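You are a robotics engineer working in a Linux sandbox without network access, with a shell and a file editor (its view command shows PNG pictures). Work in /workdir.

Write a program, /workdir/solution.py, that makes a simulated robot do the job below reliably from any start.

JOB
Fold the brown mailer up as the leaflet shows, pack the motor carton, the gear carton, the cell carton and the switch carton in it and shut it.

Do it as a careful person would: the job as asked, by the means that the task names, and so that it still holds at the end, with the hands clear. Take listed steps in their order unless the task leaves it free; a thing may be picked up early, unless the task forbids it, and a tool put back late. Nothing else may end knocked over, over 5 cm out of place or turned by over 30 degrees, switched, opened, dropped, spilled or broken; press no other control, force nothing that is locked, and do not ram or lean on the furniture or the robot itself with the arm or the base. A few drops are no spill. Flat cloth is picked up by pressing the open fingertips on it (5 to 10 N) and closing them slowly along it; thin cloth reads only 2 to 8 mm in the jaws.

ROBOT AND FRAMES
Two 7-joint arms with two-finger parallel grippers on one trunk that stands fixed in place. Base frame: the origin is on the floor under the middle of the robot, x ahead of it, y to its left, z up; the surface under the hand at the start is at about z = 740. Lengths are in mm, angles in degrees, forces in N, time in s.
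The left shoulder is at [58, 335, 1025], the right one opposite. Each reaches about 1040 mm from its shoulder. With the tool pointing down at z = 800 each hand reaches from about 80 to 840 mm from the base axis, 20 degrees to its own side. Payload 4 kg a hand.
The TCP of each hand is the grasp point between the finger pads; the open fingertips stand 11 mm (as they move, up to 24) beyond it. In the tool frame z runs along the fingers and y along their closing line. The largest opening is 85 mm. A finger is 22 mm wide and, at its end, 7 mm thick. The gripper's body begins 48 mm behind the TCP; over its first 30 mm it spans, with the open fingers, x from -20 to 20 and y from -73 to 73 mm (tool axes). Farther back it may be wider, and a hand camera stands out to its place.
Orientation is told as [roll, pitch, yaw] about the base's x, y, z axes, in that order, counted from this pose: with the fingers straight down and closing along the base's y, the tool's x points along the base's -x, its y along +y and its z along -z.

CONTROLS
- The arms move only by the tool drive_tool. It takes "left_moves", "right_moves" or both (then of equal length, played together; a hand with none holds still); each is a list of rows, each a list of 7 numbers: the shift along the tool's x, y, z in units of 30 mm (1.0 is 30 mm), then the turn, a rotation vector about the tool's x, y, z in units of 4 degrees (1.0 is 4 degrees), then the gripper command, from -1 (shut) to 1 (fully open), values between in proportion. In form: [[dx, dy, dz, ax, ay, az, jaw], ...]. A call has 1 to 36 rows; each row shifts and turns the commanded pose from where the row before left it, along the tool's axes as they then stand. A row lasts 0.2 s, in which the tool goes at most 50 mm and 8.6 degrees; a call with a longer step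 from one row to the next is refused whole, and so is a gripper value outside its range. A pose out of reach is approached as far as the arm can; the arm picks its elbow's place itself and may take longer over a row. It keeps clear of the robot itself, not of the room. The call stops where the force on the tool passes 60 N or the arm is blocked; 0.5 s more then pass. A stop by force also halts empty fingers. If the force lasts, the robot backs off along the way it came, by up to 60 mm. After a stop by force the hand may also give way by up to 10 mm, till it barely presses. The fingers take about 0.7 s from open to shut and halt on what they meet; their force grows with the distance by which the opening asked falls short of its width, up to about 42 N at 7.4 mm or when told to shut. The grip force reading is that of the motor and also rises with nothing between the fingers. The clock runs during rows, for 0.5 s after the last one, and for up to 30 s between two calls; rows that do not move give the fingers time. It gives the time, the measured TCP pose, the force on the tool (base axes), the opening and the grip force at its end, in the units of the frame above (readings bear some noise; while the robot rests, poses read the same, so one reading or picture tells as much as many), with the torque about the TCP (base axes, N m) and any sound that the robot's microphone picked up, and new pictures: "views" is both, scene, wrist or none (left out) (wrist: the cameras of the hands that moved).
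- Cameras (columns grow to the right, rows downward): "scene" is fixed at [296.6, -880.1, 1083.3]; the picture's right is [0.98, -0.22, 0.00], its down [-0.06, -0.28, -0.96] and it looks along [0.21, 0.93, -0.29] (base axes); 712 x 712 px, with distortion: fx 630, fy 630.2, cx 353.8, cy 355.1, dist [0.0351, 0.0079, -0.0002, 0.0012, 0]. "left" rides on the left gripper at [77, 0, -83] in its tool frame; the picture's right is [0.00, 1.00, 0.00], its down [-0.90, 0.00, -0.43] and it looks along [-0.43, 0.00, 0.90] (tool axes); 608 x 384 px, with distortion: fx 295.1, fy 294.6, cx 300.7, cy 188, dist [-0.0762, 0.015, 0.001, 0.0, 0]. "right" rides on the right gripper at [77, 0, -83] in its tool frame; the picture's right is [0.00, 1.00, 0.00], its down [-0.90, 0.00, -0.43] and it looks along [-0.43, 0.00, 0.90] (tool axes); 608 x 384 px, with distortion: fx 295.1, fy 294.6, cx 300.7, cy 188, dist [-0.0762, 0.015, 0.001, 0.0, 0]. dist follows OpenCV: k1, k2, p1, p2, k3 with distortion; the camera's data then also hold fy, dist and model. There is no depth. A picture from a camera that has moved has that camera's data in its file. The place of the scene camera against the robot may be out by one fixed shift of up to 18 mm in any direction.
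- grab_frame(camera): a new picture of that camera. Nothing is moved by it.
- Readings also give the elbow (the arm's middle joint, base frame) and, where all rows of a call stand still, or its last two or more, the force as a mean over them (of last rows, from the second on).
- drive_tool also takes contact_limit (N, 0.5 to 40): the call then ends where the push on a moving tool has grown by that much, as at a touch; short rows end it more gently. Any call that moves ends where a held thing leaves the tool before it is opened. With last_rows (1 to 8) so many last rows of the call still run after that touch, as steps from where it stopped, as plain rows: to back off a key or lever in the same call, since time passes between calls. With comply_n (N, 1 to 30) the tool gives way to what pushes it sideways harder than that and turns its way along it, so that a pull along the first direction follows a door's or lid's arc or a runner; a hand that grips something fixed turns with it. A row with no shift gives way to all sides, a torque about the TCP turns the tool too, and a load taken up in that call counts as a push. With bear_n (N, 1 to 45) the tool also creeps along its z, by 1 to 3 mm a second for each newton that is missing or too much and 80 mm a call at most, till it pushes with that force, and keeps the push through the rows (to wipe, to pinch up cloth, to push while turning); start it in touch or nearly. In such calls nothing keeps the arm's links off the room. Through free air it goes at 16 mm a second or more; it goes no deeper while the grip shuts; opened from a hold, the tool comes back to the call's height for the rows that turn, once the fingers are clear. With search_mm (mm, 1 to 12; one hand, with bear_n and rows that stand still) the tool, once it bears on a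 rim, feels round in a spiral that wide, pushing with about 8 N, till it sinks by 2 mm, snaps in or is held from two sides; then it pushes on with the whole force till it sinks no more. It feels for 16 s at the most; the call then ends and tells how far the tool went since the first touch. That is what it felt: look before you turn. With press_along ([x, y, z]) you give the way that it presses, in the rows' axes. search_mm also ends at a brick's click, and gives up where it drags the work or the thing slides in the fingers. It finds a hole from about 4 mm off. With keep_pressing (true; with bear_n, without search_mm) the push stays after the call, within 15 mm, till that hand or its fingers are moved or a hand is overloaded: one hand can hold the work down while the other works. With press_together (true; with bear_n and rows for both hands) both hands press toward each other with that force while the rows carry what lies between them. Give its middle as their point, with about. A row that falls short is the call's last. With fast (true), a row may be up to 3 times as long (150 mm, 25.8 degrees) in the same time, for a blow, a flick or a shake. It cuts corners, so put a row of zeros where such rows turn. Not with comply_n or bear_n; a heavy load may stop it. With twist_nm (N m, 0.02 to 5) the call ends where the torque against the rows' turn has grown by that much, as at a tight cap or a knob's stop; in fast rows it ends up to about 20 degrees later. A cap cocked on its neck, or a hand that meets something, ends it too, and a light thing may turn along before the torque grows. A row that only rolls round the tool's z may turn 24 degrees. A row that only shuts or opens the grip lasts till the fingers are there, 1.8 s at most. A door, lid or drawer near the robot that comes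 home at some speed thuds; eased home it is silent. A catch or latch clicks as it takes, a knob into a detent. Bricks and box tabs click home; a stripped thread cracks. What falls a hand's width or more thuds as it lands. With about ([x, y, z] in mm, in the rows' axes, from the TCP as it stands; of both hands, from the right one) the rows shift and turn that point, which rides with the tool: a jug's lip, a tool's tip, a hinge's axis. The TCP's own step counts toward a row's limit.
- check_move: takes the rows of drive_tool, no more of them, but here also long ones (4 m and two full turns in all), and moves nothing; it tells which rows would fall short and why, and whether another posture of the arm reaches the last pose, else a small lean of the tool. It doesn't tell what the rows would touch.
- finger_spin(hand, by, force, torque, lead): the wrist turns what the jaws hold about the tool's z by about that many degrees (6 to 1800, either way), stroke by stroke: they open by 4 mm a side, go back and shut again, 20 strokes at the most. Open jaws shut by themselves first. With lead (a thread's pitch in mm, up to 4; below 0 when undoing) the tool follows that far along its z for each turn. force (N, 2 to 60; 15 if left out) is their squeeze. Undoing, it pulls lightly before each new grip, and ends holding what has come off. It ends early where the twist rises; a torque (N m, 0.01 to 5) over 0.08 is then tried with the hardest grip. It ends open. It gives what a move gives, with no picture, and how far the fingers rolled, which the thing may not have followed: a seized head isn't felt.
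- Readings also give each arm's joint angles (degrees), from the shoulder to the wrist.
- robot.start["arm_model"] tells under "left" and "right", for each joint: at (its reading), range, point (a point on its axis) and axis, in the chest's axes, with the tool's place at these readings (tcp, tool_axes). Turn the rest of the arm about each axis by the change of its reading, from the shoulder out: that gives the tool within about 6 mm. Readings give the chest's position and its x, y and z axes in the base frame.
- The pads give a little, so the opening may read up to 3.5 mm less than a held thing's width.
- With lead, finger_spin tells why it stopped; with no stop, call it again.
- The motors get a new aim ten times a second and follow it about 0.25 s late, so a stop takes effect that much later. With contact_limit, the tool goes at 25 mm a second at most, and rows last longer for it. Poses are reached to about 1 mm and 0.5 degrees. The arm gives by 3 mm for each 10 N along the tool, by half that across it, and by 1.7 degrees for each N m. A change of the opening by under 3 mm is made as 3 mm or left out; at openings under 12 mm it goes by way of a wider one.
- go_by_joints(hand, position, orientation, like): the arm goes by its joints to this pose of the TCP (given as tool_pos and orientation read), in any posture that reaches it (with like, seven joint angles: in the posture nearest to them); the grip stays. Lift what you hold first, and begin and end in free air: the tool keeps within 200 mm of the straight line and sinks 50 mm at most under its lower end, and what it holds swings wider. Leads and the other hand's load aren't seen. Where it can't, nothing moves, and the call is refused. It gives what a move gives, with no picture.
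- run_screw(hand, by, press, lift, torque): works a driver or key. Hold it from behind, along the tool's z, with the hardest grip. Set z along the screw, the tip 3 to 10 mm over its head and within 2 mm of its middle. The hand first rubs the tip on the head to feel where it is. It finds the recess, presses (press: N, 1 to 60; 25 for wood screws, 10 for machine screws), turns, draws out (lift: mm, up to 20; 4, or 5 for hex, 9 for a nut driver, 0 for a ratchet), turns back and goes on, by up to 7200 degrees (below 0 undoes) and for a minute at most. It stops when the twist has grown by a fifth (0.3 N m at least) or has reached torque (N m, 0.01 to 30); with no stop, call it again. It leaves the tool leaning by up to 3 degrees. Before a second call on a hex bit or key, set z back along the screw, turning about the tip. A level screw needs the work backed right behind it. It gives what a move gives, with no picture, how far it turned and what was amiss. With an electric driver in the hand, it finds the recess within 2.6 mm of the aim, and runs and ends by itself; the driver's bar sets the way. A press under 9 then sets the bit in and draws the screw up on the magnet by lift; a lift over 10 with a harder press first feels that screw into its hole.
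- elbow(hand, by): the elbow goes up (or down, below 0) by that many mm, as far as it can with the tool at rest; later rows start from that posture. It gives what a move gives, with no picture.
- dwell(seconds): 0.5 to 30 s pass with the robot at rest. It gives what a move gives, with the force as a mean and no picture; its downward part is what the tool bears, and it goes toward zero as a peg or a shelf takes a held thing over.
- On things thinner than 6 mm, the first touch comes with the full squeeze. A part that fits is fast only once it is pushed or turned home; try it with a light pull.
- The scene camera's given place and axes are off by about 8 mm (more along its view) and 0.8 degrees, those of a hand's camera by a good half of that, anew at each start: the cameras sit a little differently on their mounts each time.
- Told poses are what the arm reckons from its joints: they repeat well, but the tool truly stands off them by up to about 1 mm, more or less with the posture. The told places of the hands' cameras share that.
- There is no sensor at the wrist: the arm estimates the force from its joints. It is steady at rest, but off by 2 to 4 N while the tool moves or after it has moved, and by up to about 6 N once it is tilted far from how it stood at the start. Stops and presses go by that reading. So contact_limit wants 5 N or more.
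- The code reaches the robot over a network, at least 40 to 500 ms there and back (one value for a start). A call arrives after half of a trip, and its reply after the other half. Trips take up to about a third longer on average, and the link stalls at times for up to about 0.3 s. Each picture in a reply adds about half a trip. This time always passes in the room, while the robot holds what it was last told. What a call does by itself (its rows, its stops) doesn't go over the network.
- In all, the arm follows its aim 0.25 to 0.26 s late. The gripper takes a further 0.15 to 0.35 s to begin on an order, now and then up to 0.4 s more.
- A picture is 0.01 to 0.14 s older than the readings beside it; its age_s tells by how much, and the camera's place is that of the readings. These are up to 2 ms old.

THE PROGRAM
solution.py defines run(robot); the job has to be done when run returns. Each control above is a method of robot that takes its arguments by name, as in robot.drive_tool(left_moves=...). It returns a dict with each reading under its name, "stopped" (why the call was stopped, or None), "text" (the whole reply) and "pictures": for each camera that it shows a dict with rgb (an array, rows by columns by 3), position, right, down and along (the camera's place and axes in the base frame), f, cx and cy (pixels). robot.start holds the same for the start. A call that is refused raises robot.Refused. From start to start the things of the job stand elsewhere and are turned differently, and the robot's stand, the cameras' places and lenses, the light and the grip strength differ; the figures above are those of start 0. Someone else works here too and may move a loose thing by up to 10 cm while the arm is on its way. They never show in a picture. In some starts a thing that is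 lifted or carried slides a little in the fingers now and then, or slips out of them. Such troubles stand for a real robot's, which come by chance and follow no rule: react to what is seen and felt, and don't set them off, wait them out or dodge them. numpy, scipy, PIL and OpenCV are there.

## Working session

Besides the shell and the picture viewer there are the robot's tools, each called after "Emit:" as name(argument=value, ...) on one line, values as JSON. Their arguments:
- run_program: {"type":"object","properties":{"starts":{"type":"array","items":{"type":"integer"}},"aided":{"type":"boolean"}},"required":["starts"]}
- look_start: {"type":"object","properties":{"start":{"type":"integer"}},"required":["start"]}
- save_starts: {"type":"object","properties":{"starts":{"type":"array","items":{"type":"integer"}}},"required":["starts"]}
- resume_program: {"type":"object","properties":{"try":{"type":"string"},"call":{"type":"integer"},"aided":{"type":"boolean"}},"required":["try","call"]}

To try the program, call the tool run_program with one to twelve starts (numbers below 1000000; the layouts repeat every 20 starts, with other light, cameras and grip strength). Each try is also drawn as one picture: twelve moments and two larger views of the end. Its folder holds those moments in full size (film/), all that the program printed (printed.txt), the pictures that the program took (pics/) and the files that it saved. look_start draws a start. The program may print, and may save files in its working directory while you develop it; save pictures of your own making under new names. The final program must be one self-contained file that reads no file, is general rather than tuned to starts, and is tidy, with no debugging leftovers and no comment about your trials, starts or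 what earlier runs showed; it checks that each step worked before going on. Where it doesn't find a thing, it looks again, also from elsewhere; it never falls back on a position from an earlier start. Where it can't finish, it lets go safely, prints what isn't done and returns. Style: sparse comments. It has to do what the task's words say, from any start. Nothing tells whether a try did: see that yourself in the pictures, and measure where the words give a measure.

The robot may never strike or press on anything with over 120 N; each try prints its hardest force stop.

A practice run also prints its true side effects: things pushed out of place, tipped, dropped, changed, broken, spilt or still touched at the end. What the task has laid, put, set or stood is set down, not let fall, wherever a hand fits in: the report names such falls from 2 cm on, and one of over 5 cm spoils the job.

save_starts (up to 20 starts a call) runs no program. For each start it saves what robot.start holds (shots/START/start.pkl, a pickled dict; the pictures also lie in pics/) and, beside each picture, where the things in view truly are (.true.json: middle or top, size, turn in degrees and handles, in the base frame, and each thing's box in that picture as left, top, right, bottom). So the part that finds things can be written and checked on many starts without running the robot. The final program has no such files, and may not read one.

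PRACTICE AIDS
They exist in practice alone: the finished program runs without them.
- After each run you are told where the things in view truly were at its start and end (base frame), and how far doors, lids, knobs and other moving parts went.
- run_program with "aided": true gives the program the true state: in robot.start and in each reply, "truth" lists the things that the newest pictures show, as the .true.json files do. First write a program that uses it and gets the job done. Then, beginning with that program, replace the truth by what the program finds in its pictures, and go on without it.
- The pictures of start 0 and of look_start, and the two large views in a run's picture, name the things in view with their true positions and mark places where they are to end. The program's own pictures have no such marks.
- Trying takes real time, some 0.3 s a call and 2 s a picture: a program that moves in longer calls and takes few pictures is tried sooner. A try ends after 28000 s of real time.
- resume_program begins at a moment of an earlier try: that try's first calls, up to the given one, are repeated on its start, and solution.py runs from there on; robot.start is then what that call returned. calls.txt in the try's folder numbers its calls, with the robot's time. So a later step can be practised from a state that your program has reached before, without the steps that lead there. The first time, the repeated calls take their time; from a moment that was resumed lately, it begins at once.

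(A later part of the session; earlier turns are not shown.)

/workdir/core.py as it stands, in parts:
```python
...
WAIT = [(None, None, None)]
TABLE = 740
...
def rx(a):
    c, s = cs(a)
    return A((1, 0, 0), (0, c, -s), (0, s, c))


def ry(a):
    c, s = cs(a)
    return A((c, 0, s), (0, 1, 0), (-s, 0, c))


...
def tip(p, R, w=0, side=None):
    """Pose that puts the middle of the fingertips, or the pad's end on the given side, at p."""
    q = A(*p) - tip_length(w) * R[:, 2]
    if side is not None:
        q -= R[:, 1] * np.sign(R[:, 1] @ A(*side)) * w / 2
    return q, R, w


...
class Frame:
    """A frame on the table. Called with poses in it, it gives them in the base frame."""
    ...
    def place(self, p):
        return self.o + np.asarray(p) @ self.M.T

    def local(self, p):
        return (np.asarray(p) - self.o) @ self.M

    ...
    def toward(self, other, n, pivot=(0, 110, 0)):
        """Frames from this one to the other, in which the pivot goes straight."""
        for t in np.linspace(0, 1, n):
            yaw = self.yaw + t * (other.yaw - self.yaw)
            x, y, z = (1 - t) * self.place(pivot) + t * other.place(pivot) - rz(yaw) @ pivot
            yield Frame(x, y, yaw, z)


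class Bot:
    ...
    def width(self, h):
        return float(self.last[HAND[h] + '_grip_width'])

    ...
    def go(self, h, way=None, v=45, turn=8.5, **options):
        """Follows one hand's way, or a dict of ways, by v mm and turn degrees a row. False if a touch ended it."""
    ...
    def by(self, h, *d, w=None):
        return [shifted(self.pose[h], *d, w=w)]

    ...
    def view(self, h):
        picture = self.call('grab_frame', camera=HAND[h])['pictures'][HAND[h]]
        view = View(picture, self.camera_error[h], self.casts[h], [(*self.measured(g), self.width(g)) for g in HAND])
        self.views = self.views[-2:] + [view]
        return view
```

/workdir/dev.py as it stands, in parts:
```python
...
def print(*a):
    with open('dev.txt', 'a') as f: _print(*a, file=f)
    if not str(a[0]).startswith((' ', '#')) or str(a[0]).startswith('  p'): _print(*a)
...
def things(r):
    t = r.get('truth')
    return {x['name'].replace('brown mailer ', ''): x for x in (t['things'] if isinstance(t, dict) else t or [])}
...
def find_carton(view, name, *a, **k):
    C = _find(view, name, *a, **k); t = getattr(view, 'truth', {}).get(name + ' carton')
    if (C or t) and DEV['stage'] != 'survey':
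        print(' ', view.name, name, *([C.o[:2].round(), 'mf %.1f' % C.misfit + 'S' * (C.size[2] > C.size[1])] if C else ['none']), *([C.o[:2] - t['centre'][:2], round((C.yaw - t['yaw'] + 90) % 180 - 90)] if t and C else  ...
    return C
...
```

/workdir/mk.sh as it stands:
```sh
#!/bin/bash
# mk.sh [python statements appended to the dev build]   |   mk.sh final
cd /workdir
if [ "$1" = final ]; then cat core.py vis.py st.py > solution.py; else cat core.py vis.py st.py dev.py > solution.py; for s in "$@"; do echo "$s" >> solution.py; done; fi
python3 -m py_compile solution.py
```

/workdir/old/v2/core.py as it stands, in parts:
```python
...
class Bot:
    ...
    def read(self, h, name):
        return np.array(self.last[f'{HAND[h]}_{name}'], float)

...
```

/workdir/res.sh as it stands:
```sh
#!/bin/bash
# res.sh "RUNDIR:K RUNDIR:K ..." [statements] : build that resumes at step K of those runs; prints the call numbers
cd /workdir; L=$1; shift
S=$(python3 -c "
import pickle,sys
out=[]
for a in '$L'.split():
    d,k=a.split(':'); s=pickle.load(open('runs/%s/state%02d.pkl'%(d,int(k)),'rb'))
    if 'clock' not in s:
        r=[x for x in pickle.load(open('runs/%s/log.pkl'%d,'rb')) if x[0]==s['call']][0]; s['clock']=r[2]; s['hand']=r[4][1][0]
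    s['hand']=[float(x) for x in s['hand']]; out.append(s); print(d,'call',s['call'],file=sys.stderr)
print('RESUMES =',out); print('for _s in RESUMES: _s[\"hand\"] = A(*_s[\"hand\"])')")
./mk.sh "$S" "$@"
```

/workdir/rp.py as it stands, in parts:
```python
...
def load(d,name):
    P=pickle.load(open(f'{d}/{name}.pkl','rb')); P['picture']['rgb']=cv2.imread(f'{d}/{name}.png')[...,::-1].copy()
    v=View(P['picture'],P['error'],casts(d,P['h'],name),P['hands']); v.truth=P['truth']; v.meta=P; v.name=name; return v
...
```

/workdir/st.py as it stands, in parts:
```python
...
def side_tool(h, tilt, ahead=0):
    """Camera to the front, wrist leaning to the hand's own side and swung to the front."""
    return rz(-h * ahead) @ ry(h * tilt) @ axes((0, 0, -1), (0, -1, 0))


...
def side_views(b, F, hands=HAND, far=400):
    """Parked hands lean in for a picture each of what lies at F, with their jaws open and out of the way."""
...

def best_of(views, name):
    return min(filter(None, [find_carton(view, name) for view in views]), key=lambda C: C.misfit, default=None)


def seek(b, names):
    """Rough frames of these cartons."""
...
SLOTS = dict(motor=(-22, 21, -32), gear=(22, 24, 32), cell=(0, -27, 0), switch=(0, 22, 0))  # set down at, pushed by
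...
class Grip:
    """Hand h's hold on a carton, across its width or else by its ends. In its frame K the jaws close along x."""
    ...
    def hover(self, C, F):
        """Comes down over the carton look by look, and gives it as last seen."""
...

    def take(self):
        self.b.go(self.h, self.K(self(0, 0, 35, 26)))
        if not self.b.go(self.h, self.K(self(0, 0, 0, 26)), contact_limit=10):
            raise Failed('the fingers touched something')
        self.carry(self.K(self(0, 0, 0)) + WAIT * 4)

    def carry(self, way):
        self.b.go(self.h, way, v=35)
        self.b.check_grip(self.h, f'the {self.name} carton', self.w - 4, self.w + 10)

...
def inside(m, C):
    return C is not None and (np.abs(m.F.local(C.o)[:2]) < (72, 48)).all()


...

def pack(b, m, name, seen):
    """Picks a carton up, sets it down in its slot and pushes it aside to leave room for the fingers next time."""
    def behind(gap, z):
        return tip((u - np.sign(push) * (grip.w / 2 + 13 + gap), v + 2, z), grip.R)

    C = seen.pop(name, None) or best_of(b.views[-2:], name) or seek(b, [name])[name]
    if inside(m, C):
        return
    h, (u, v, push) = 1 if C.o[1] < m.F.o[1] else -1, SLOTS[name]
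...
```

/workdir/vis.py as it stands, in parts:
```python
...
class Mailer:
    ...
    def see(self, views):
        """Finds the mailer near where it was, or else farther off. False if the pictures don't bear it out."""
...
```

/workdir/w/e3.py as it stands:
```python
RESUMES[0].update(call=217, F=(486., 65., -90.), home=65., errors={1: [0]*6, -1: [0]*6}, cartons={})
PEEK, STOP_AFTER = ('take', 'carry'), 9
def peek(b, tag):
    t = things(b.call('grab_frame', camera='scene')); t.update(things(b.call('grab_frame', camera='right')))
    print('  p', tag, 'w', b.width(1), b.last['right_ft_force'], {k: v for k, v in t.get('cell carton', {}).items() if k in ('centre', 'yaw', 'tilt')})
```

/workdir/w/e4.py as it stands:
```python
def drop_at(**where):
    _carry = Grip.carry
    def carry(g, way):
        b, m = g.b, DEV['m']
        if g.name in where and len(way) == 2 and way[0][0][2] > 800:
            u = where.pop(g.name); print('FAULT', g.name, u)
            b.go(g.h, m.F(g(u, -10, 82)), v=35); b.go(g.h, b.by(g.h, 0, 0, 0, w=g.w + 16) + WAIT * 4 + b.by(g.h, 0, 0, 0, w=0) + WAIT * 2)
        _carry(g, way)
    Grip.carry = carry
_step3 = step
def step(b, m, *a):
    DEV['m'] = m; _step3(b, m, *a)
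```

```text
truly, at the start (base frame, mm): brown mailer middle [525.0, -144.0, 741.0], turned 19.0 degrees; motor carton middle [409.0, 338.0, 755.0], turned -159.0 degrees; brown mailer inside top [523.0, -141.0, 743.0], turned 19.0 degrees; gear carton middle [416.0, -402.0, 754.0], turned -15.0 degrees; cell carton middle [394.0, -487.0, 753.0], turned -19.0 degrees; switch carton middle [447.0, 259.0, 753.0], turned -154.0 degrees; brown mailer left front ear middle [447.0, -259.0, 741.0], turned to -0.0 degrees (shut 90.0, open 0.0); brown mailer front wall middle [552.0, -225.0, 741.0], turned to 0.0 degrees (shut 90.0, open 0.0); brown mailer left outer wall middle [413.0, -182.0, 741.0], turned to -0.0 degrees (shut 90.0, open 0.0); brown mailer left wall top middle [383.0, -192.0, 741.0], turned to 0.0 degrees (shut 90.0, open 0.0); brown mailer left inner wall middle [352.0, -202.0, 741.0], turned to 0.0 degrees (shut 90.0, open 0.0); brown mailer right lid wing middle [564.0, 48.0, 741.0], turned to 0.0 degrees (shut 90.0, open 0.0); brown mailer lid middle [471.0, 16.0, 741.0], turned to -0.0 degrees (shut 90.0, open 0.0); white kit tray middle [405.0, -445.0, 745.0], turned -15.0 degrees; brown mailer tuck flap middle [445.0, 92.0, 741.0], turned to -0.0 degrees (shut 90.0, open 0.0); brown mailer right back ear middle [602.0, -30.0, 741.0], turned to 0.0 degrees (shut 90.0, open 0.0)
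truly, at the end (base frame, mm): brown mailer middle [473.0, -47.0, 741.0], turned -89.0 degrees; white kit tray middle [428.0, 298.0, 745.0], turned -155.0 degrees; white kit tray middle [405.0, -445.0, 745.0], turned -15.0 degrees; brown mailer right wall top middle [475.0, -132.0, 800.0], turned to 85.8 degrees (shut 90.0, open 0.0); brown mailer left wall top middle [471.0, 38.0, 800.0], turned to 87.6 degrees (shut 90.0, open 0.0); brown mailer right outer wall middle [475.0, -136.0, 771.0], turned to 89.5 degrees (shut 90.0, open 0.0); brown mailer left outer wall middle [471.0, 42.0, 771.0], turned to 89.5 degrees (shut 90.0, open 0.0); brown mailer right lid wing middle [475.0, -124.0, 777.0], turned to 88.9 degrees (shut 90.0, open 0.0); brown mailer right inner wall middle [475.0, -128.0, 772.0], turned to 93.5 degrees (shut 90.0, open 0.0); brown mailer left lid wing middle [471.0, 30.0, 777.0], turned to 88.9 degrees (shut 90.0, open 0.0); brown mailer left inner wall middle [471.0, 34.0, 771.0], turned to 91.7 degrees (shut 90.0, open 0.0); red lead middle [653.0, 400.0, 743.0]; brown mailer lid middle [473.0, -47.0, 798.0], turned to 90.5 degrees (shut 90.0, open 0.0); brown mailer tuck flap middle [419.0, -48.0, 771.0], turned to 89.1 degrees (shut 90.0, open 0.0); brown mailer front wall middle [416.0, -48.0, 770.0], turned to 89.4 degrees (shut 90.0, open 0.0); brown mailer back wall middle [529.0, -46.0, 771.0], turned to 91.0 degrees (shut 90.0, open 0.0)
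truly, parts that move: brown mailer left front ear turns from 90 (shut) to 0 (open) degrees: -0 at the start, -0 to 146.2 on the way, 89.5 at the end; brown mailer front wall turns from 90 (shut) to 0 (open) degrees: 0 at the start, -23.1 to 107 on the way, 89.4 at the end; brown mailer left outer wall turns from 90 (shut) to 0 (open) degrees: -0 at the start, -0 to 93.6 on the way, 89.5 at the end; brown mailer left wall top turns from 90 (shut) to 0 (open) degrees: 0 at the start, 0 to 99.3 on the way, 87.6 at the end; brown mailer left inner wall turns from 90 (shut) to 0 (open) degrees: 0 at the start, 0 to 100.9 on the way, 91.7 at the end; brown mailer right lid wing turns from 90 (shut) to 0 (open) degrees: 0 at the start, -1.9 to 119.4 on the way, 88.9 at the end; brown mailer lid turns from 90 (shut) to 0 (open) degrees: -0 at the start, -8.6 to 90.5 on the way, 90.5 at the end; brown mailer tuck flap turns from 90 (shut) to 0 (open) degrees: -0 at the start, -0 to 109.7 on the way, 89.1 at the end
The mailer is folded, packed and shut.

start 149: the program ran to its end; ended at 929 s after 340 calls; force stops 0; side effects: none; picture: runs/072_start149/film.png
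truly, at the start (base frame, mm): brown mailer middle [423.0, 130.0, 741.0], turned -59.0 degrees; motor carton middle [327.0, 412.0, 755.0], turned 23.0 degrees; brown mailer inside top [427.0, 132.0, 743.0], turned -59.0 degrees; gear carton middle [441.0, -254.0, 754.0], turned -15.0 degrees; cell carton middle [418.0, -339.0, 753.0], turned -20.0 degrees; brown mailer right front ear middle [408.0, -7.0, 741.0], turned to -0.0 degrees (shut 90.0, open 0.0); brown mailer left lid wing middle [518.0, 303.0, 741.0], turned to 0.0 degrees (shut 90.0, open 0.0); brown mailer front wall middle [351.0, 86.0, 741.0], turned to 0.0 degrees (shut 90.0, open 0.0); brown mailer right outer wall middle [484.0, 30.0, 741.0], turned to -0.0 degrees (shut 90.0, open 0.0); brown mailer left back ear middle [438.0, 268.0, 741.0], turned to 0.0 degrees (shut 90.0, open 0.0); brown mailer right wall top middle [501.0, 2.0, 741.0], turned to 0.0 degrees (shut 90.0, open 0.0); brown mailer right inner wall middle [518.0, -25.0, 741.0], turned to 0.0 degrees (shut 90.0, open 0.0); white kit tray middle [307.0, 451.0, 745.0], turned 27.0 degrees; brown mailer left inner wall middle [329.0, 286.0, 741.0], turned to 0.0 degrees (shut 90.0, open 0.0); brown mailer left wall top middle [346.0, 259.0, 741.0], turned to 0.0 degrees (shut 90.0, open 0.0); brown mailer lid middle [568.0, 218.0, 741.0], turned to -0.0 degrees (shut 90.0, open 0.0)
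truly, at the end (base frame, mm): white kit tray middle [430.0, -297.0, 745.0], turned -16.0 degrees; brown mailer right wall top middle [473.0, -11.0, 800.0], turned to 84.6 degrees (shut 90.0, open 0.0); brown mailer left wall top middle [471.0, 159.0, 800.0], turned to 88.3 degrees (shut 90.0, open 0.0); white kit tray middle [307.0, 451.0, 745.0], turned 27.0 degrees; brown mailer right outer wall middle [473.0, -15.0, 771.0], turned to 89.5 degrees (shut 90.0, open 0.0); brown mailer left outer wall middle [471.0, 162.0, 771.0], turned to 89.5 degrees (shut 90.0, open 0.0); brown mailer left lid wing middle [471.0, 151.0, 777.0], turned to 88.9 degrees (shut 90.0, open 0.0); brown mailer right inner wall middle [473.0, -7.0, 772.0], turned to 94.7 degrees (shut 90.0, open 0.0); brown mailer left inner wall middle [471.0, 155.0, 771.0], turned to 91.0 degrees (shut 90.0, open 0.0); teal club t-shirt middle [620.0, -431.0, 772.0], its own corners (two of the hem, then the upper outer ends) [[615.0, -352.0, 741.0], [623.0, -424.0, 741.0], [521.0, -480.0, 741.0], [696.0, -376.0, 741.0]], the middle of its top edge [597.0, -515.0, 745.0], 20% lying open; red lead middle [553.0, 600.0, 743.0]; brown mailer lid middle [472.0, 74.0, 798.0], turned to 90.5 degrees (shut 90.0, open 0.0); red plug middle [662.0, 574.0, 746.0], turned -90.0 degrees; brown mailer tuck flap middle [418.0, 73.0, 771.0], turned to 89.0 degrees (shut 90.0, open 0.0); brown mailer front wall middle [415.0, 73.0, 770.0], turned to 89.4 degrees (shut 90.0, open 0.0); brown mailer back wall middle [528.0, 75.0, 771.0], turned to 91.0 degrees (shut 90.0, open 0.0)
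truly, parts that move: brown mailer right front ear turns from 90 (shut) to 0 (open) degrees: -0 at the start, -0 to 143.1 on the way, 89.5 at the end; brown mailer left lid wing turns from 90 (shut) to 0 (open) degrees: 0 at the start, -0.7 to 119 on the way, 88.9 at the end; brown mailer front wall turns from 90 (shut) to 0 (open) degrees: 0 at the start, -23.4 to 108 on the way, 89.4 at the end; brown mailer right outer wall turns from 90 (shut) to 0 (open) degrees: -0 at the start, -2.5 to 93.2 on the way, 89.5 at the end; brown mailer left back ear turns from 90 (shut) to 0 (open) degrees: 0 at the start, 0 to 130.2 on the way, 89.5 at the end; brown mailer right wall top turns from 90 (shut) to 0 (open) degrees: 0 at the start, 0 to 98.6 on the way, 84.6 at the end; brown mailer right inner wall turns from 90 (shut) to 0 (open) degrees: 0 at the start, 0 to 100.7 on the way, 94.7 at the end; brown mailer left inner wall turns from 90 (shut) to 0 (open) degrees: 0 at the start, 0 to 100.8 on the way, 91 at the end
packing the cell carton: the cell carton is not in the right hand
The mailer is folded, packed and shut.
```

```bash
cd /workdir && cat ends.py && python3 ends.py 072
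```

```text
import cv2,numpy as np,glob,sys
# ends.py RUN : per start the look into the packed box and the last low look -> w/m.png
tiles=[]
for d in sorted(glob.glob('runs/%s_start*'%sys.argv[1])):
    P=sorted(glob.glob(d+'/pics/*_left.png')+glob.glob(d+'/pics/*_right.png'))
    t=np.hstack([cv2.resize(cv2.imread(P[k])[:300,100:500],None,fx=.5,fy=.5,interpolation=cv2.INTER_AREA) for k in (-10,-1)])
    cv2.putText(t,d.split('start')[1],(3,14),0,.5,(0,255,255)); tiles.append(t)
while len(tiles)%3: tiles.append(tiles[0]*0)
cv2.imwrite('w/m.png',np.vstack([np.hstack(tiles[k:k+3]) for k in range(0,len(tiles),3)]))
```

View /workdir/w/m.png

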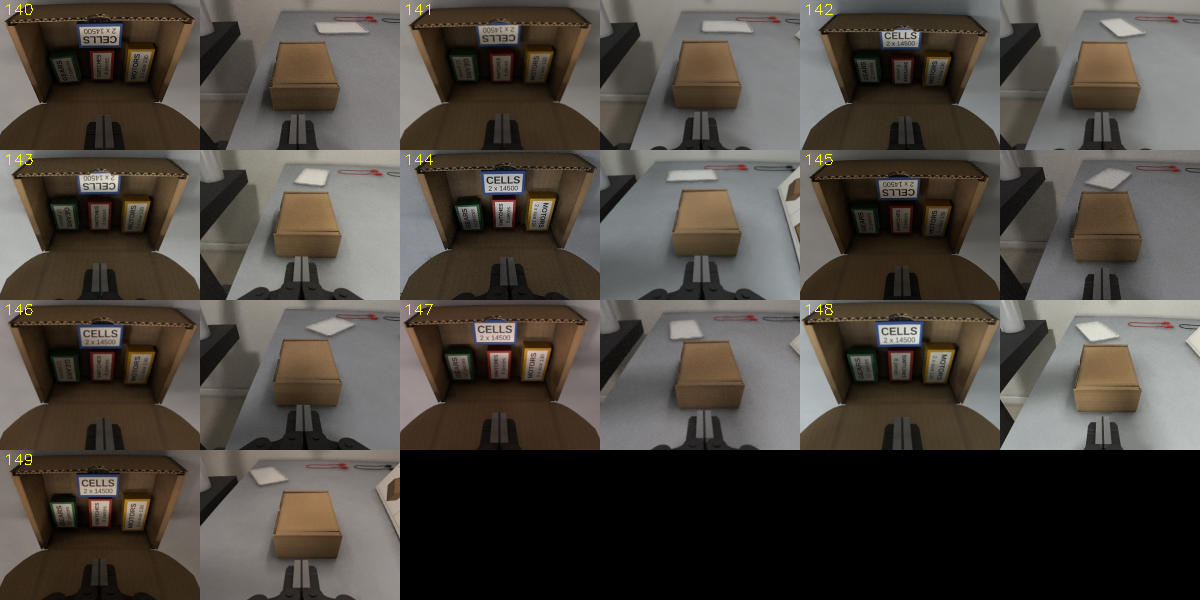

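```bash
cd /workdir && for s in 141 142 147 149; do echo == $s; ls runs/072_start$s; ls runs/072_start$s/pics | wc -l; done; sed -n 175,262p runs/072_start149/calls.txt | cut -c1-220
```

```text
== 141
calls.txt
film
film.png
pics
printed.txt
solution.py
116
== 142
calls.txt
film
film.png
pics
printed.txt
solution.py
114
== 147
calls.txt
film
film.png
pics
printed.txt
solution.py
114
== 149
calls.txt
film
film.png
pics
printed.txt
solution.py
114
175 514.6 s drive_tool
176 514.7 s grab_frame
177 515.8 s drive_tool
178 517.8 s drive_tool
179 520.1 s drive_tool
180 525.9 s drive_tool
181 528.7 s drive_tool
182 528.8 s grab_frame
183 531.9 s drive_tool
184 533.2 s drive_tool
185 535.4 s drive_tool
186 538.8 s drive_tool
187 540.8 s drive_tool
188 542.9 s drive_tool
189 544.9 s drive_tool
190 546.1 s drive_tool
191 546.2 s grab_frame
192 548.3 s drive_tool
193 551.0 s go_by_joints
194 554.0 s drive_tool
195 554.1 s grab_frame
196 554.3 s grab_frame
197 557.2 s drive_tool
198 559.9 s go_by_joints
199 561.2 s drive_tool
200 561.3 s grab_frame
201 562.5 s drive_tool
202 562.6 s grab_frame
203 563.6 s drive_tool
204 565.6 s drive_tool
205 567.8 s drive_tool
206 571.2 s drive_tool
207 574.0 s drive_tool
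208 574.1 s grab_frame
209 576.8 s drive_tool
210 578.2 s drive_tool
211 580.0 s drive_tool
212 581.2 s drive_tool
213 583.6 s drive_tool
214 586.0 s drive_tool
215 587.4 s drive_tool
216 588.2 s drive_tool
217 591.8 s go_by_joints
218 593.1 s go_by_joints
219 595.7 s drive_tool
220 595.8 s grab_frame
221 596.0 s grab_frame
222 598.7 s drive_tool
223 601.6 s go_by_joints
224 603.2 s drive_tool
225 605.2 s drive_tool
226 607.6 s drive_tool
227 610.8 s drive_tool
228 613.4 s go_by_joints
229 616.5 s go_by_joints
230 617.8 s drive_tool
231 617.9 s grab_frame
232 619.0 s drive_tool
233 619.1 s grab_frame
234 620.1 s drive_tool
235 622.1 s drive_tool
236 624.4 s drive_tool
237 626.2 s drive_tool
238 628.8 s drive_tool
239 628.9 s grab_frame
240 631.4 s drive_tool
241 632.8 s drive_tool
242 634.9 s drive_tool
243 638.3 s drive_tool
244 640.4 s drive_tool
245 642.1 s drive_tool
246 642.2 s grab_frame
247 644.3 s drive_tool
248 646.8 s go_by_joints
249 650.0 s drive_tool
250 650.1 s grab_frame
251 650.4 s grab_frame
252 654.3 s drive_tool
253 658.9 s go_by_joints
254 660.0 s drive_tool
255 662.5 s drive_tool
256 665.0 s drive_tool
257 667.9 s drive_tool
258 672.1 s go_by_joints
259 677.2 s go_by_joints
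260 678.5 s drive_tool
261 678.6 s grab_frame
262 679.9 s drive_tool
```

```bash
cd /workdir && cat mont.py; for s in 141 142 147; do echo == $s; sed -n 228,262p runs/072_start$s/calls.txt | cut -c1-120; done
```

```text
import sys,glob,os
from PIL import Image,ImageDraw
# usage: mont.py run cols [crop l,t,r,b|-] [scale] names...
run=sorted(glob.glob(f'runs/{sys.argv[1]}*'))[-1]; cols=int(sys.argv[2]); crop=sys.argv[3]; sc=float(sys.argv[4]); ims=[]
for n in sys.argv[5:]:
    for f in sorted(glob.glob(f'{run}/{n}.png')):
        im=Image.open(f).convert('RGB')
        if crop!='-' and im.size[1]!=384: im=im.crop(tuple(map(int,crop.split(','))))
        s=sc if im.size[1]!=384 or crop=='-' else 1
        im=im.resize((int(im.size[0]*s),int(im.size[1]*s)),Image.LANCZOS); ImageDraw.Draw(im).text((3,3),os.path.basename(f)[:-4],fill=(255,255,0)); ims.append(im)
w=max(i.size[0] for i in ims);h=max(i.size[1] for i in ims)
W=Image.new('RGB',(w*min(cols,len(ims)),h*((len(ims)+cols-1)//cols)))
for k,i in enumerate(ims): W.paste(i,((k%cols)*w,(k//cols)*h))
W.save('w/m.png'); print(run,len(ims),W.size)
== 141
228 661.2 s drive_tool
229 662.3 s drive_tool
230 664.0 s drive_tool
231 665.5 s go_by_joints
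232 667.8 s go_by_joints
233 670.5 s drive_tool
234 670.8 s grab_frame
235 671.4 s grab_frame
236 674.8 s drive_tool
237 676.5 s drive_tool
238 676.9 s grab_frame
239 677.5 s grab_frame
240 678.9 s drive_tool
241 681.3 s go_by_joints
242 682.9 s drive_tool
243 683.2 s grab_frame
244 684.8 s drive_tool
245 685.1 s grab_frame
246 686.8 s drive_tool
247 689.1 s drive_tool
248 691.6 s drive_tool
249 694.7 s drive_tool
250 697.8 s drive_tool
251 698.2 s grab_frame
252 701.3 s drive_tool
253 703.0 s drive_tool
254 705.4 s drive_tool
255 709.1 s drive_tool
256 712.2 s drive_tool
257 714.2 s drive_tool
258 714.6 s grab_frame
259 717.2 s drive_tool
260 720.7 s go_by_joints
261 723.8 s drive_tool
262 724.2 s grab_frame
== 142
228 587.8 s grab_frame
229 590.3 s drive_tool
230 592.6 s drive_tool
231 593.4 s drive_tool
232 595.4 s drive_tool
233 596.7 s go_by_joints
234 601.7 s go_by_joints
235 605.0 s drive_tool
236 605.0 s grab_frame
237 605.1 s grab_frame
238 608.5 s drive_tool
239 612.1 s go_by_joints
240 613.4 s drive_tool
241 613.4 s grab_frame
242 614.7 s drive_tool
243 614.7 s grab_frame
244 616.5 s drive_tool
245 618.5 s drive_tool
246 620.6 s drive_tool
247 622.4 s drive_tool
248 624.9 s drive_tool
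249 625.0 s grab_frame
250 627.7 s drive_tool
251 629.0 s drive_tool
252 631.1 s drive_tool
253 634.4 s drive_tool
254 636.4 s drive_tool
255 637.5 s drive_tool
256 637.5 s grab_frame
257 639.7 s drive_tool
258 643.0 s go_by_joints
259 645.8 s drive_tool
260 645.8 s grab_frame
261 645.9 s grab_frame
262 648.5 s drive_tool
== 147
228 595.3 s grab_frame
229 597.8 s drive_tool
230 600.4 s drive_tool
231 601.1 s drive_tool
232 602.5 s drive_tool
233 603.8 s go_by_joints
234 608.6 s go_by_joints
235 611.4 s drive_tool
236 611.4 s grab_frame
237 611.6 s grab_frame
238 614.4 s drive_tool
239 620.0 s go_by_joints
240 621.4 s drive_tool
241 621.5 s grab_frame
242 622.6 s drive_tool
243 622.7 s grab_frame
244 623.6 s drive_tool
245 625.6 s drive_tool
246 627.8 s drive_tool
247 633.6 s drive_tool
248 636.1 s drive_tool
249 636.2 s grab_frame
250 638.7 s drive_tool
251 640.1 s drive_tool
252 642.2 s drive_tool
253 645.9 s drive_tool
254 647.9 s drive_tool
255 649.1 s drive_tool
256 649.1 s grab_frame
257 651.4 s drive_tool
258 654.1 s go_by_joints
259 656.7 s drive_tool
260 656.8 s grab_frame
261 656.9 s grab_frame
262 659.6 s drive_tool
```

```bash
cd /workdir && python3 - <<'E'
import glob,cv2,numpy as np,os
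def pics(s):
    return sorted(glob.glob(f'runs/072_start{s}/pics/*_left.png')+glob.glob(f'runs/072_start{s}/pics/*_right.png'))
def grabs(s):
    return [int(l.split()[0]) for l in open(f'runs/072_start{s}/calls.txt') if 'grab_frame' in l]
rows=[]
for s,lo,hi in ((141,222,244),(142,220,243),(147,220,243),(149,200,233)):
    P,G=pics(s),grabs(s); P=P[len(P)-len(G):]
    sel=[(g,p) for g,p in zip(G,P) if lo<=g<=hi][:6]
    print(s,[(g,os.path.basename(p)) for g,p in sel])
    T=[]
    for g,p in sel:
        t=cv2.resize(cv2.imread(p),None,fx=.45,fy=.45,interpolation=cv2.INTER_AREA); cv2.putText(t,f'{s} #{g}',(3,14),0,.5,(0,255,255)); T.append(t)
    while len(T)<6: T.append(T[0]*0)
    rows.append(np.hstack(T))
cv2.imwrite('w/m.png',np.vstack(rows))
E
```

```text
141 [(224, '267_left.png'), (226, '269_left.png'), (234, '278_right.png'), (235, '279_left.png'), (238, '282_right.png'), (239, '283_left.png')]
142 [(220, '263_left.png'), (224, '267_left.png'), (226, '269_left.png'), (228, '271_left.png'), (236, '280_right.png'), (237, '281_left.png')]
147 [(220, '262_left.png'), (224, '266_left.png'), (226, '268_left.png'), (228, '270_left.png'), (236, '279_right.png'), (237, '280_left.png')]
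149 [(200, '240_right.png'), (202, '242_right.png'), (208, '248_left.png'), (220, '261_right.png'), (221, '262_left.png'), (231, '272_right.png')]
```

View /workdir/w/m.png

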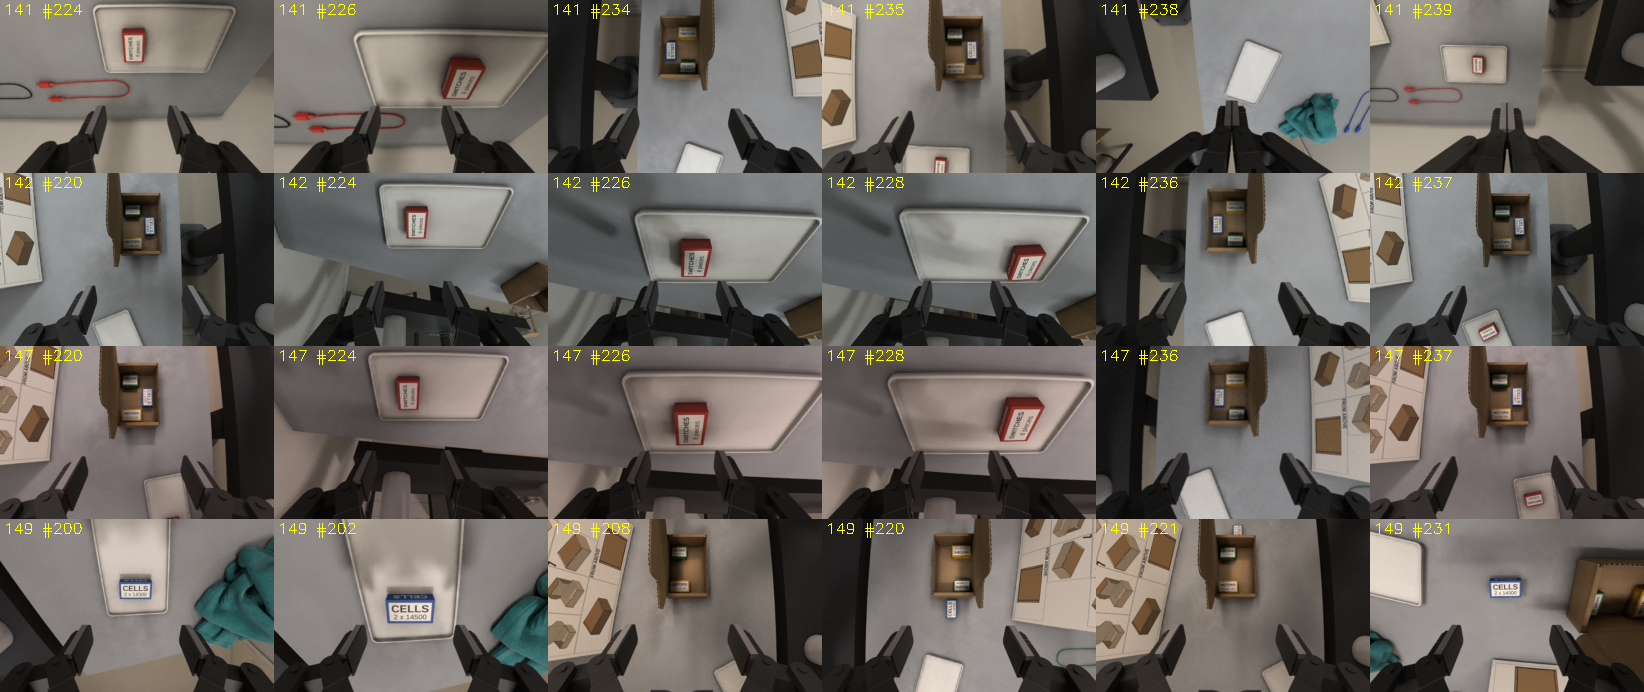

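```bash
cd /workdir && cat dev.py && ./res.sh "046_start51:8" "$(head -1 w/e3.py)" "$(cat w/e4.py)" "drop_at(cell=40, switch=-40)"
```

```text
# ---- dev only ----
import pickle, sys, time
np.set_printoptions(precision=1, suppress=True, linewidth=200)
USE_TRUTH, TRIES, STOP_AFTER = False, None, None
_print = print
def print(*a):
    with open('dev.txt', 'a') as f: _print(*a, file=f)
    if not str(a[0]).startswith((' ', '#')) or str(a[0]).startswith('  p'): _print(*a)
T, DEV = {}, dict(calls=0, n=0, stage='survey', fresh=set())
NAMES = {FRONT: 'front wall', BACK: 'back wall', 'lid': 'lid', 'tuck': 'tuck flap'}
for _h, _s in HAND.items():
    NAMES.update({('wing', _h): _s + ' lid wing', ('ear', 1, _h): _s + ' back ear', ('ear', -1, _h): _s + ' front ear', ('outer', _h): _s + ' outer wall', ('top', _h): _s + ' wall top', ('inner', _h): _s + ' inner wall'})
def short(k): return ''.join(w[0] for w in NAMES[k].split())
def things(r):
    t = r.get('truth')
    return {x['name'].replace('brown mailer ', ''): x for x in (t['things'] if isinstance(t, dict) else t or [])}
def where():
    f = sys._getframe(2)
    while f.f_code.co_name in ('call', 'send', 'go', '_ngo', '_fgo', 'swing', 'view', '_view', 'wait', 'press', '<listcomp>', 'park', 'side_views'): f = f.f_back
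    return '%s:%d' % (f.f_code.co_name, f.f_lineno)
_call, _oview, _see, _fit, _step, _find = Bot.call, Bot.view, Mailer.see, Mailer.fit, step, find_carton
def _ncall(b, control, **k):
    DEV['calls'] += 1; DEV['b'] = b
    b.last = {k_: v for k_, v in b.last.items() if k_ != 'truth'}
    r = _call(b, control, **k); T.update(things(r))
    heard = re.findall('heard.*', r['text'])
    if heard: print('  SOUND', DEV['calls'], where(), heard)
    if r['stopped'] and 'left the tool' not in r['stopped']: print('  STOP', DEV['calls'], where(), r['stopped'][:80])
    if control != 'grab_frame': DEV.setdefault('log', []).append((DEV['calls'], where(), r['clock'], r['stopped'], {h: (b.measured(h)[0], b.pose[h][0], r[HAND[h] + '_ft_force'], b.width(h), r[HAND[h] + '_joint angles'], r[HAND[h] + '_elbow']) for h in HAND}))
    return r
Bot.call = _ncall
def _view(b, h):
    v = _oview(b, h); DEV['n'] += 1; v.truth = things(b.last); v.name = 'v%03d' % DEV['n']
    pickle.dump(dict(picture={k: x for k, x in v.picture.items() if k != 'rgb'}, h=h, hands=[(*b.measured(g), b.width(g)) for g in HAND], truth=v.truth, stage=DEV['stage'], at=where(), call=DEV['calls'], error=v.error.copy()), open(v.name + '.pkl', 'wb'))
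    cv2.imwrite(v.name + '.png', v.rgb[..., ::-1])
    return v
Bot.view = _view
def _nfit(m, views, calibrate=False):
    DEV['agree'] = _fit(m, views, calibrate)
    if calibrate: report(m, views, None)
    return DEV['agree']
Mailer.fit = _nfit
def report(m, views, before):
    t = {k: x for v in views for k, x in v.truth.items()}; M = t.get('brown mailer'); out = ''
    pickle.dump(dict(views=[v.name for v in views], before=before, stage=DEV['stage']), open('s%s.pkl' % views[0].name[1:], 'wb'))
    if M:
        yaw = m.F.yaw + (M['yaw'] - m.F.yaw + 180) % 360 - 180
        out = 'err %s %.1f tilt %s' % (m.F.o[:2] - M['centre'][:2], m.F.yaw - yaw, M.get('tilt'))
    print(' ', views[0].name, '%.0f %.0f %.1f' % (*m.F.o[:2], m.F.yaw), 'ag %.2f' % DEV['agree'], out, ' '.join('%s=%.0f' % (short(k), m.angles[k]) + ('/%.0f' % t[NAMES[k]]['now'] if NAMES[k] in t else '') for k in m.loose))
    if M and USE_TRUTH and (DEV['agree'] < 0.6 or not m.F.near(Frame(*M['centre'][:2], yaw), 2.5, 1.5)):
        print('   (truth used)'); m.F = Frame(*M['centre'][:2], yaw)
    if M and USE_TRUTH and before:
        m.angles.update({k: t[NAMES[k]]['now'] for k in m.loose if NAMES[k] in t}); return True
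def _nsee(m, views):
    before = (m.F.o, m.F.yaw, dict(m.angles), list(m.loose))
    ok = _see(m, views)
    return report(m, views, before) or ok
Mailer.see = _nsee
def find_carton(view, name, *a, **k):
    C = _find(view, name, *a, **k); t = getattr(view, 'truth', {}).get(name + ' carton')
    if (C or t) and DEV['stage'] != 'survey':
        print(' ', view.name, name, *([C.o[:2].round(), 'mf %.1f' % C.misfit + 'S' * (C.size[2] > C.size[1])] if C else ['none']), *([C.o[:2] - t['centre'][:2], round((C.yaw - t['yaw'] + 90) % 180 - 90)] if t and C else []))
    return C
class Enough(BaseException): pass
def step(b, m, what, action, done, tries=3):
    DEV['k'] = DEV.get('k', 0) + 1
    if DEV['k'] < RESUME.get('k', 0): return
    if DEV['k'] == RESUME.get('k'):
        m.F, m.angles, m.loose = Frame(*RESUME['F']), defaultdict(float, RESUME['angles']), RESUME['loose']
    DEV['stage'] = action.func.__name__ + ''.join(str(a) for a in action.args[2:3])
    pickle.dump(dict(k=DEV['k'], call=DEV['calls'], clock=b.last['clock'], hand=b.last['right_tool_pos'], F=(*map(float, m.F.o[:2]), float(m.F.yaw)), angles={k: float(v) for k, v in m.angles.items()}, loose=m.loose, home=float(b.home.o[1]), errors={h: e.tolist() for h, e in b.camera_error.items()},
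                     cartons={k: (*map(float, C.o[:2]), float(C.yaw), 744, C.size, 1) for k, C in DEV['cartons'].items()}, arm={k: b.robot.start[k] for k in ('arm_model', 'chest position')}), open('state%02d.pkl' % DEV['k'], 'wb'))
    print('#%d' % DEV['k'], DEV['stage'], 'call', DEV['calls'], 't', b.last['clock'])
    _step(b, m, what, action, done, TRIES or tries)
    if action.func.__name__ == 'pack' and T: print('  ', *['%s %s %d' % (k, m.F.local(T[k + ' carton']['centre']).round(), T[k + ' carton']['yaw']) for k in CARTONS if k + ' carton' in T and np.abs(m.F.local(T[k + ' carton']['centre'])).max() < 150])
    if DEV['k'] == STOP_AFTER: raise Enough
_survey, _run, RESUME = survey, run, {}
def survey(b):
    if RESUME:
        b.home = Frame(b.home.o[0], RESUME['home'], -90); DEV['calls'] = RESUME['call']; DEV['n'] = 500
        for h in HAND: b.camera_error[h][:] = RESUME['errors'][h]
        out = Mailer(Frame(*RESUME['F'])), {k: Carton(*v[:4], CARTONS[k], 1) for k, v in RESUME['cartons'].items()}
    else:
        out = _survey(b); print('  home', b.home.o[1].round(), *b.camera_error.values())
    DEV['cartons'] = dict(out[1])
    return out
PEEK, RESUMES, _go = (), [], Bot.go
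def peek(b, tag='', cameras=('scene', 'left', 'right')):
    t = {}
    for c in cameras:
        r = b.call('grab_frame', camera=c); t.update(things(r)); DEV['p'] = DEV.get('p', 0) + (c == cameras[0])
        cv2.imwrite('p%02d%s.png' % (DEV['p'], c[0]), r['pictures'][c]['rgb'][..., ::-1])
    M = t.get('brown mailer', {})
    print('  p%02d' % DEV['p'], tag, *[('%s=%.1f' if k in (FRONT, BACK) else '%s=%.0f') % (short(k), t[n]['now']) for k, n in NAMES.items() if n in t and abs(t[n]['now']) > 4], M.get('centre'), M.get('yaw'), M.get('tilt') or '',
          *['%s w%.1f F%s' % (HAND[h][0], b.width(h), np.round(b.last[HAND[h] + '_ft_force']).astype(int)) for h in HAND])
def _ngo(b, *a, **k):
    r = _go(b, *a, **k); f = sys._getframe(1)
    if f.f_code.co_name in PEEK: peek(b, '%s:%d' % (f.f_code.co_name, f.f_lineno))
    return r
Bot.go = _ngo
def run(robot):
    if RESUMES: RESUME.update(min(RESUMES, key=lambda s: abs(s['clock'] - robot.start['clock']) + np.linalg.norm(s['hand'] - robot.start['right_tool_pos'])))
    for k, v in RESUME.get('arm', {}).items(): robot.start.setdefault(k, v)
    try: _run(robot)
    except Enough: pass
    finally:
        _print('end t', DEV['b'].last['clock'], 'calls', DEV['calls'], 'clicks', DEV['b'].clicks); pickle.dump(DEV.get('log'), open('log.pkl', 'wb'))046_start51 call 200
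```

Emit:
resume_program(try="067_start124", call=217)

```text
start 124: the program ran to its end; ended at 896 s after 118 calls; force stops 0; side effects: kit cell was dropped, not set down; kit switch was dropped, not set down; cell carton was let fall 8 cm into its place; switch carton was let fall 5 cm into its place; picture: runs/073_start124/film.png
truly, at the start (base frame, mm): brown mailer middle [422.0, 76.0, 741.0], turned -144.0 degrees; motor carton middle [466.0, 429.0, 755.0], turned 90.0 degrees; brown mailer inside top [424.0, 73.0, 743.0], turned -144.0 degrees; gear carton middle [349.0, -292.0, 754.0], turned 30.0 degrees; cell carton middle [393.0, -368.0, 753.0], turned 26.0 degrees; switch carton middle [379.0, 423.0, 753.0], turned 95.0 degrees; brown mailer tuck flap middle [568.0, -127.0, 741.0], turned to -0.0 degrees (shut 90.0, open 0.0); brown mailer lid middle [521.0, -62.0, 741.0], turned to -0.0 degrees (shut 90.0, open 0.0); brown mailer right lid wing middle [442.0, -120.0, 741.0], turned to 0.0 degrees (shut 90.0, open 0.0); brown mailer left lid wing middle [601.0, -5.0, 741.0], turned to 0.0 degrees (shut 90.0, open 0.0); brown mailer back wall middle [472.0, 6.0, 741.0], turned to -0.0 degrees (shut 90.0, open 0.0); brown mailer left front ear middle [462.0, 208.0, 741.0], turned to -0.0 degrees (shut 90.0, open 0.0); brown mailer right back ear middle [382.0, -57.0, 741.0], turned to 0.0 degrees (shut 90.0, open 0.0); brown mailer left wall top middle [543.0, 164.0, 741.0], turned to 0.0 degrees (shut 90.0, open 0.0); brown mailer left inner wall middle [569.0, 182.0, 741.0], turned to 0.0 degrees (shut 90.0, open 0.0); brown mailer left outer wall middle [517.0, 145.0, 741.0], turned to -0.0 degrees (shut 90.0, open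 0.0)
truly, at the end (base frame, mm): white kit tray middle [422.0, 426.0, 745.0], turned 94.0 degrees; white kit tray middle [371.0, -330.0, 745.0], turned 30.0 degrees; brown mailer right wall top middle [473.0, -20.0, 800.0], turned to 84.1 degrees (shut 90.0, open 0.0); brown mailer left wall top middle [473.0, 150.0, 800.0], turned to 86.8 degrees (shut 90.0, open 0.0); brown mailer right outer wall middle [473.0, -23.0, 771.0], turned to 89.5 degrees (shut 90.0, open 0.0); brown mailer left outer wall middle [473.0, 154.0, 771.0], turned to 89.5 degrees (shut 90.0, open 0.0); brown mailer right lid wing middle [473.0, -12.0, 777.0], turned to 88.9 degrees (shut 90.0, open 0.0); brown mailer left lid wing middle [473.0, 143.0, 777.0], turned to 88.9 degrees (shut 90.0, open 0.0); brown mailer right inner wall middle [473.0, -16.0, 772.0], turned to 95.2 degrees (shut 90.0, open 0.0); brown mailer left inner wall middle [473.0, 147.0, 771.0], turned to 92.5 degrees (shut 90.0, open 0.0); red lead middle [553.0, 550.0, 743.0]; red plug middle [663.0, 524.0, 746.0], turned -90.0 degrees; teal club t-shirt middle [620.0, -481.0, 772.0], its own corners (two of the hem, then the upper outer ends) [[615.0, -402.0, 741.0], [623.0, -474.0, 741.0], [521.0, -530.0, 741.0], [696.0, -426.0, 741.0]], the middle of its top edge [597.0, -565.0, 745.0], 20% lying open; brown mailer lid middle [474.0, 65.0, 798.0], turned to 90.2 degrees (shut 90.0, open 0.0); red plug middle [662.0, 576.0, 746.0], turned -90.0 degrees; brown mailer tuck flap middle [419.0, 65.0, 772.0], turned to 89.4 degrees (shut 90.0, open 0.0)
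truly, parts that move: brown mailer tuck flap turns from 90 (shut) to 0 (open) degrees: -0 at the start, -0.7 to 108.3 on the way, 89.4 at the end; brown mailer lid turns from 90 (shut) to 0 (open) degrees: -0 at the start, -1.2 to 90.2 on the way, 90.2 at the end; brown mailer right lid wing turns from 90 (shut) to 0 (open) degrees: 0 at the start, -1.4 to 118.4 on the way, 88.9 at the end; brown mailer left lid wing turns from 90 (shut) to 0 (open) degrees: 0 at the start, 0 to 120 on the way, 88.9 at the end; brown mailer back wall turns from 90 (shut) to 0 (open) degrees: -0 at the start, -0 to 91.3 on the way, 91 at the end; brown mailer left front ear turns from 90 (shut) to 0 (open) degrees: -0 at the start, -0 to 89.5 on the way, 89.5 at the end; brown mailer right back ear turns from 90 (shut) to 0 (open) degrees: 0 at the start, 0 to 89.5 on the way, 89.5 at the end; brown mailer left wall top turns from 90 (shut) to 0 (open) degrees: 0 at the start, 0 to 86.8 on the way, 86.8 at the end
FAULT cell 40
packing the cell carton: the cell carton is not in the right hand
FAULT switch -40
packing the switch carton: the switch carton is not in the left hand
The mailer is folded, packed and shut.
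end t 895.7 calls 335 clicks 0
```

```bash
cd /workdir && cp st.py old/st_072.py && cp vis.py old/vis_072.py && cp core.py old/core_072.py && sed -n 158,220p runs/067_start124/calls.txt | tr '\n' ';'; python3 - <<'E'
import pickle
for k in (6,7,8):
    s=pickle.load(open('runs/046_start51/state%02d.pkl'%k,'rb')); print(k,s['call'],s['loose'],list(s['cartons']))
E
```

```text
158 472.5 s drive_tool;159 474.7 s drive_tool;160 478.2 s drive_tool;161 480.6 s drive_tool;162 482.8 s drive_tool;163 484.9 s drive_tool;164 486.1 s drive_tool;165 486.3 s grab_frame;166 489.0 s drive_tool;167 493.1 s go_by_joints;168 495.9 s drive_tool;169 496.1 s grab_frame;170 496.3 s grab_frame;171 499.4 s drive_tool;172 503.8 s go_by_joints;173 505.2 s drive_tool;174 505.3 s grab_frame;175 506.5 s drive_tool;176 506.6 s grab_frame;177 507.8 s drive_tool;178 509.8 s drive_tool;179 512.1 s drive_tool;180 516.3 s drive_tool;181 519.0 s drive_tool;182 519.1 s grab_frame;183 521.9 s drive_tool;184 523.2 s drive_tool;185 525.6 s drive_tool;186 529.0 s drive_tool;187 531.1 s drive_tool;188 533.1 s drive_tool;189 535.2 s drive_tool;190 536.4 s drive_tool;191 536.5 s grab_frame;192 539.2 s drive_tool;193 542.9 s go_by_joints;194 545.7 s drive_tool;195 545.9 s grab_frame;196 546.1 s grab_frame;197 549.0 s drive_tool;198 552.8 s go_by_joints;199 554.1 s drive_tool;200 554.2 s grab_frame;201 555.5 s drive_tool;202 555.6 s grab_frame;203 556.7 s drive_tool;204 558.7 s drive_tool;205 561.0 s drive_tool;206 563.1 s drive_tool;207 564.3 s drive_tool;208 567.0 s drive_tool;209 569.8 s drive_tool;210 571.2 s drive_tool;211 572.1 s drive_tool;212 576.5 s go_by_joints;213 577.8 s go_by_joints;214 580.6 s drive_tool;215 580.8 s grab_frame;216 581.0 s grab_frame;217 584.0 s drive_tool;218 585.1 s drive_tool;219 585.2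 s grab_frame;220 585.5 s grab_frame;6 148 ['lid'] ['gear', 'cell', 'motor', 'switch']
7 174 ['lid'] ['gear', 'cell', 'motor', 'switch']
8 200 ['lid'] ['gear', 'cell', 'motor', 'switch']
```

```bash
cd /workdir && sed -n 138,150p runs/067_start124/calls.txt | tr '\n' ';'; python3 - <<'E'
s=open('st.py').read()
s=s.replace('''def best_of(views, name):
    return min(filter(None, [find_carton(view, name) for view in views]), key=lambda C: C.misfit, default=None)
''','''def best_of(views, name, feet=(4,)):
    fits = [find_carton(view, name, TABLE + foot) for view in views for foot in feet]
    return min(filter(None, fits), key=lambda C: C.misfit, default=None)
''')
s=s.replace('''    def take(self):
        self.b.go(self.h, self.K(self(0, 0, 35, 26)))
        if not self.b.go(self.h, self.K(self(0, 0, 0, 26)), contact_limit=10):
''','''    def take(self, gap=26):
        self.b.go(self.h, self.K(self(0, 0, 35, gap)))
        if not self.b.go(self.h, self.K(self(0, 0, 0, gap)), contact_limit=10):
''')
s=s.replace('''def pack(b, m, name, seen):''','''def look_in(b, m, h, name):
    """The carton, if it lies in the box: on its floor, on the others or aslant."""
    b.go(h, m.F(tip((0, 10, 150), side_tool(h, 0))))
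    C = best_of([b.view(h)], name, (3, 13, 23))
    return C if inside(m, C) else None


def draw(b, F, h, C, u, v):
    """Bears lightly on a carton in the box and draws it to u, v, with the wrist leaning away from walls and lid."""
    def on_top(x, y, z):
        return tip((x, y, z), rx(np.clip(10 + y / 2, 0, 20)) @ ry(-x / 4) @ side_tool(h, 0))

    x, y, top = F.local(C.o) + (0, 0, C.size[2])
    p, q = np.clip((x, y), (-50, -30), (50, 30))
    b.go(h, F(on_top(p, q, 85), on_top(p, q, top + 20)))
    b.go(h, F(on_top(p, q, 12)), contact_limit=6)
    z = F.local(b.pose[h][0])[2] - on_top(p, q, 0)[0][2]
    b.go(h, WAIT * 2 + F(on_top(p + u - x, q + v - y, z)) + WAIT, v=5, bear_n=6)
    b.go(h, b.by(h, 0, 0, 60))


def pack(b, m, name, seen):''')
open('st.py','w').write(s)
E
cat > w/e5.py <<'E'
RESUMES[0].update(call=145, F=(486., 65., -90.), home=65., errors={1: [0]*6, -1: [0]*6}, cartons={})
def tell(b, m, name, tag, C=None):
    t = things(b.last) if 'truth' in b.last else T
    M, c = T['brown mailer'], T.get(name + ' carton')
    F = Frame(*M['centre'][:2], M['yaw'])
    print('  p', tag, 'box', np.round(M['centre'][:2]), round(M['yaw']), '| true', F.local(c['centre']).round(), round((c['yaw'] - F.yaw) % 180), c.get('tilt'), '| seen',
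          C and (m.F.local(C.o + (0, 0, C.size[2] / 2)).round(), round((C.yaw - m.F.yaw) % 180), C.size, round(C.misfit, 1)))
def moving_drop(g, m, u):
    b, s = g.b, np.sign(u)
    b.go(g.h, m.F(g(u + 100 * s, -10, 82)), v=35)
    b.go(g.h, m.F(g(u + 70 * s, -10, 82, 14), g(u + 35 * s, -10, 82, 14), g(u, -10, 82, 14), g(0, -10, 82, 14)) + WAIT * 2, v=35.5)
E
cat > w/e6.py <<'E'
def pack(b, m, name, seen):
    C = seek(b, [name])[name]
    h, (u, v, push) = 1 if C.o[1] < m.F.o[1] else -1, SLOTS[name]
    grip = Grip(b, h, name, True); grip.hover(C, m.F); grip.take()
    side = Frame(*m.F.place((280 * h, -10, 0))[:2], m.F.yaw - 20 * h)
    grip.carry([E(grip(0, 0, 45))[0] for E in grip.K.toward(side, 5, (0, 0, 0))])
    m.see(side_views(b, m.F, [-h])); F = m.F
    grip.carry(F(grip(200 * h, -10, 82)))
    for at in (20, 35, 50, 42):
        moving_drop(grip, m, at * h)
        for k in range(3):
            C = look_in(b, m, h, name); tell(b, m, name, 'look %d' % at, C)
            if not C: raise Enough
            x, y, z = F.local(C.o)
            if np.hypot(x - u / 2, y - v) < 7: break
            draw(b, F, h, C, u / 2, v)
        turn = (C.yaw + 90 - F.yaw + 90) % 180 - 90
        grip.K, grip.w = Frame(*C.o[:2], F.yaw + np.clip(turn, -20, 20), C.o[2]), C.size[1]
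        b.go(h, grip.K(grip(0, 0, 100, 14))); grip.take(14); print('  p w', b.width(h), turn)
        grip.carry(grip.K(grip(0, 0, 10)) + F(grip(u, v, 82), grip(u, -10, 82)))
    raise Enough
E
./res.sh "046_start51:6" "$(cat w/e5.py)" "$(cat w/e6.py)"
```

```text
138 418.1 s drive_tool;139 420.3 s drive_tool;140 431.2 s go_by_joints;141 444.4 s go_by_joints;142 447.0 s drive_tool;143 447.1 s grab_frame;144 447.4 s grab_frame;145 450.5 s drive_tool;146 453.3 s go_by_joints;147 454.6 s drive_tool;148 454.8 s grab_frame;149 456.0 s drive_tool;150 456.1 s grab_frame;046_start51 call 148
```

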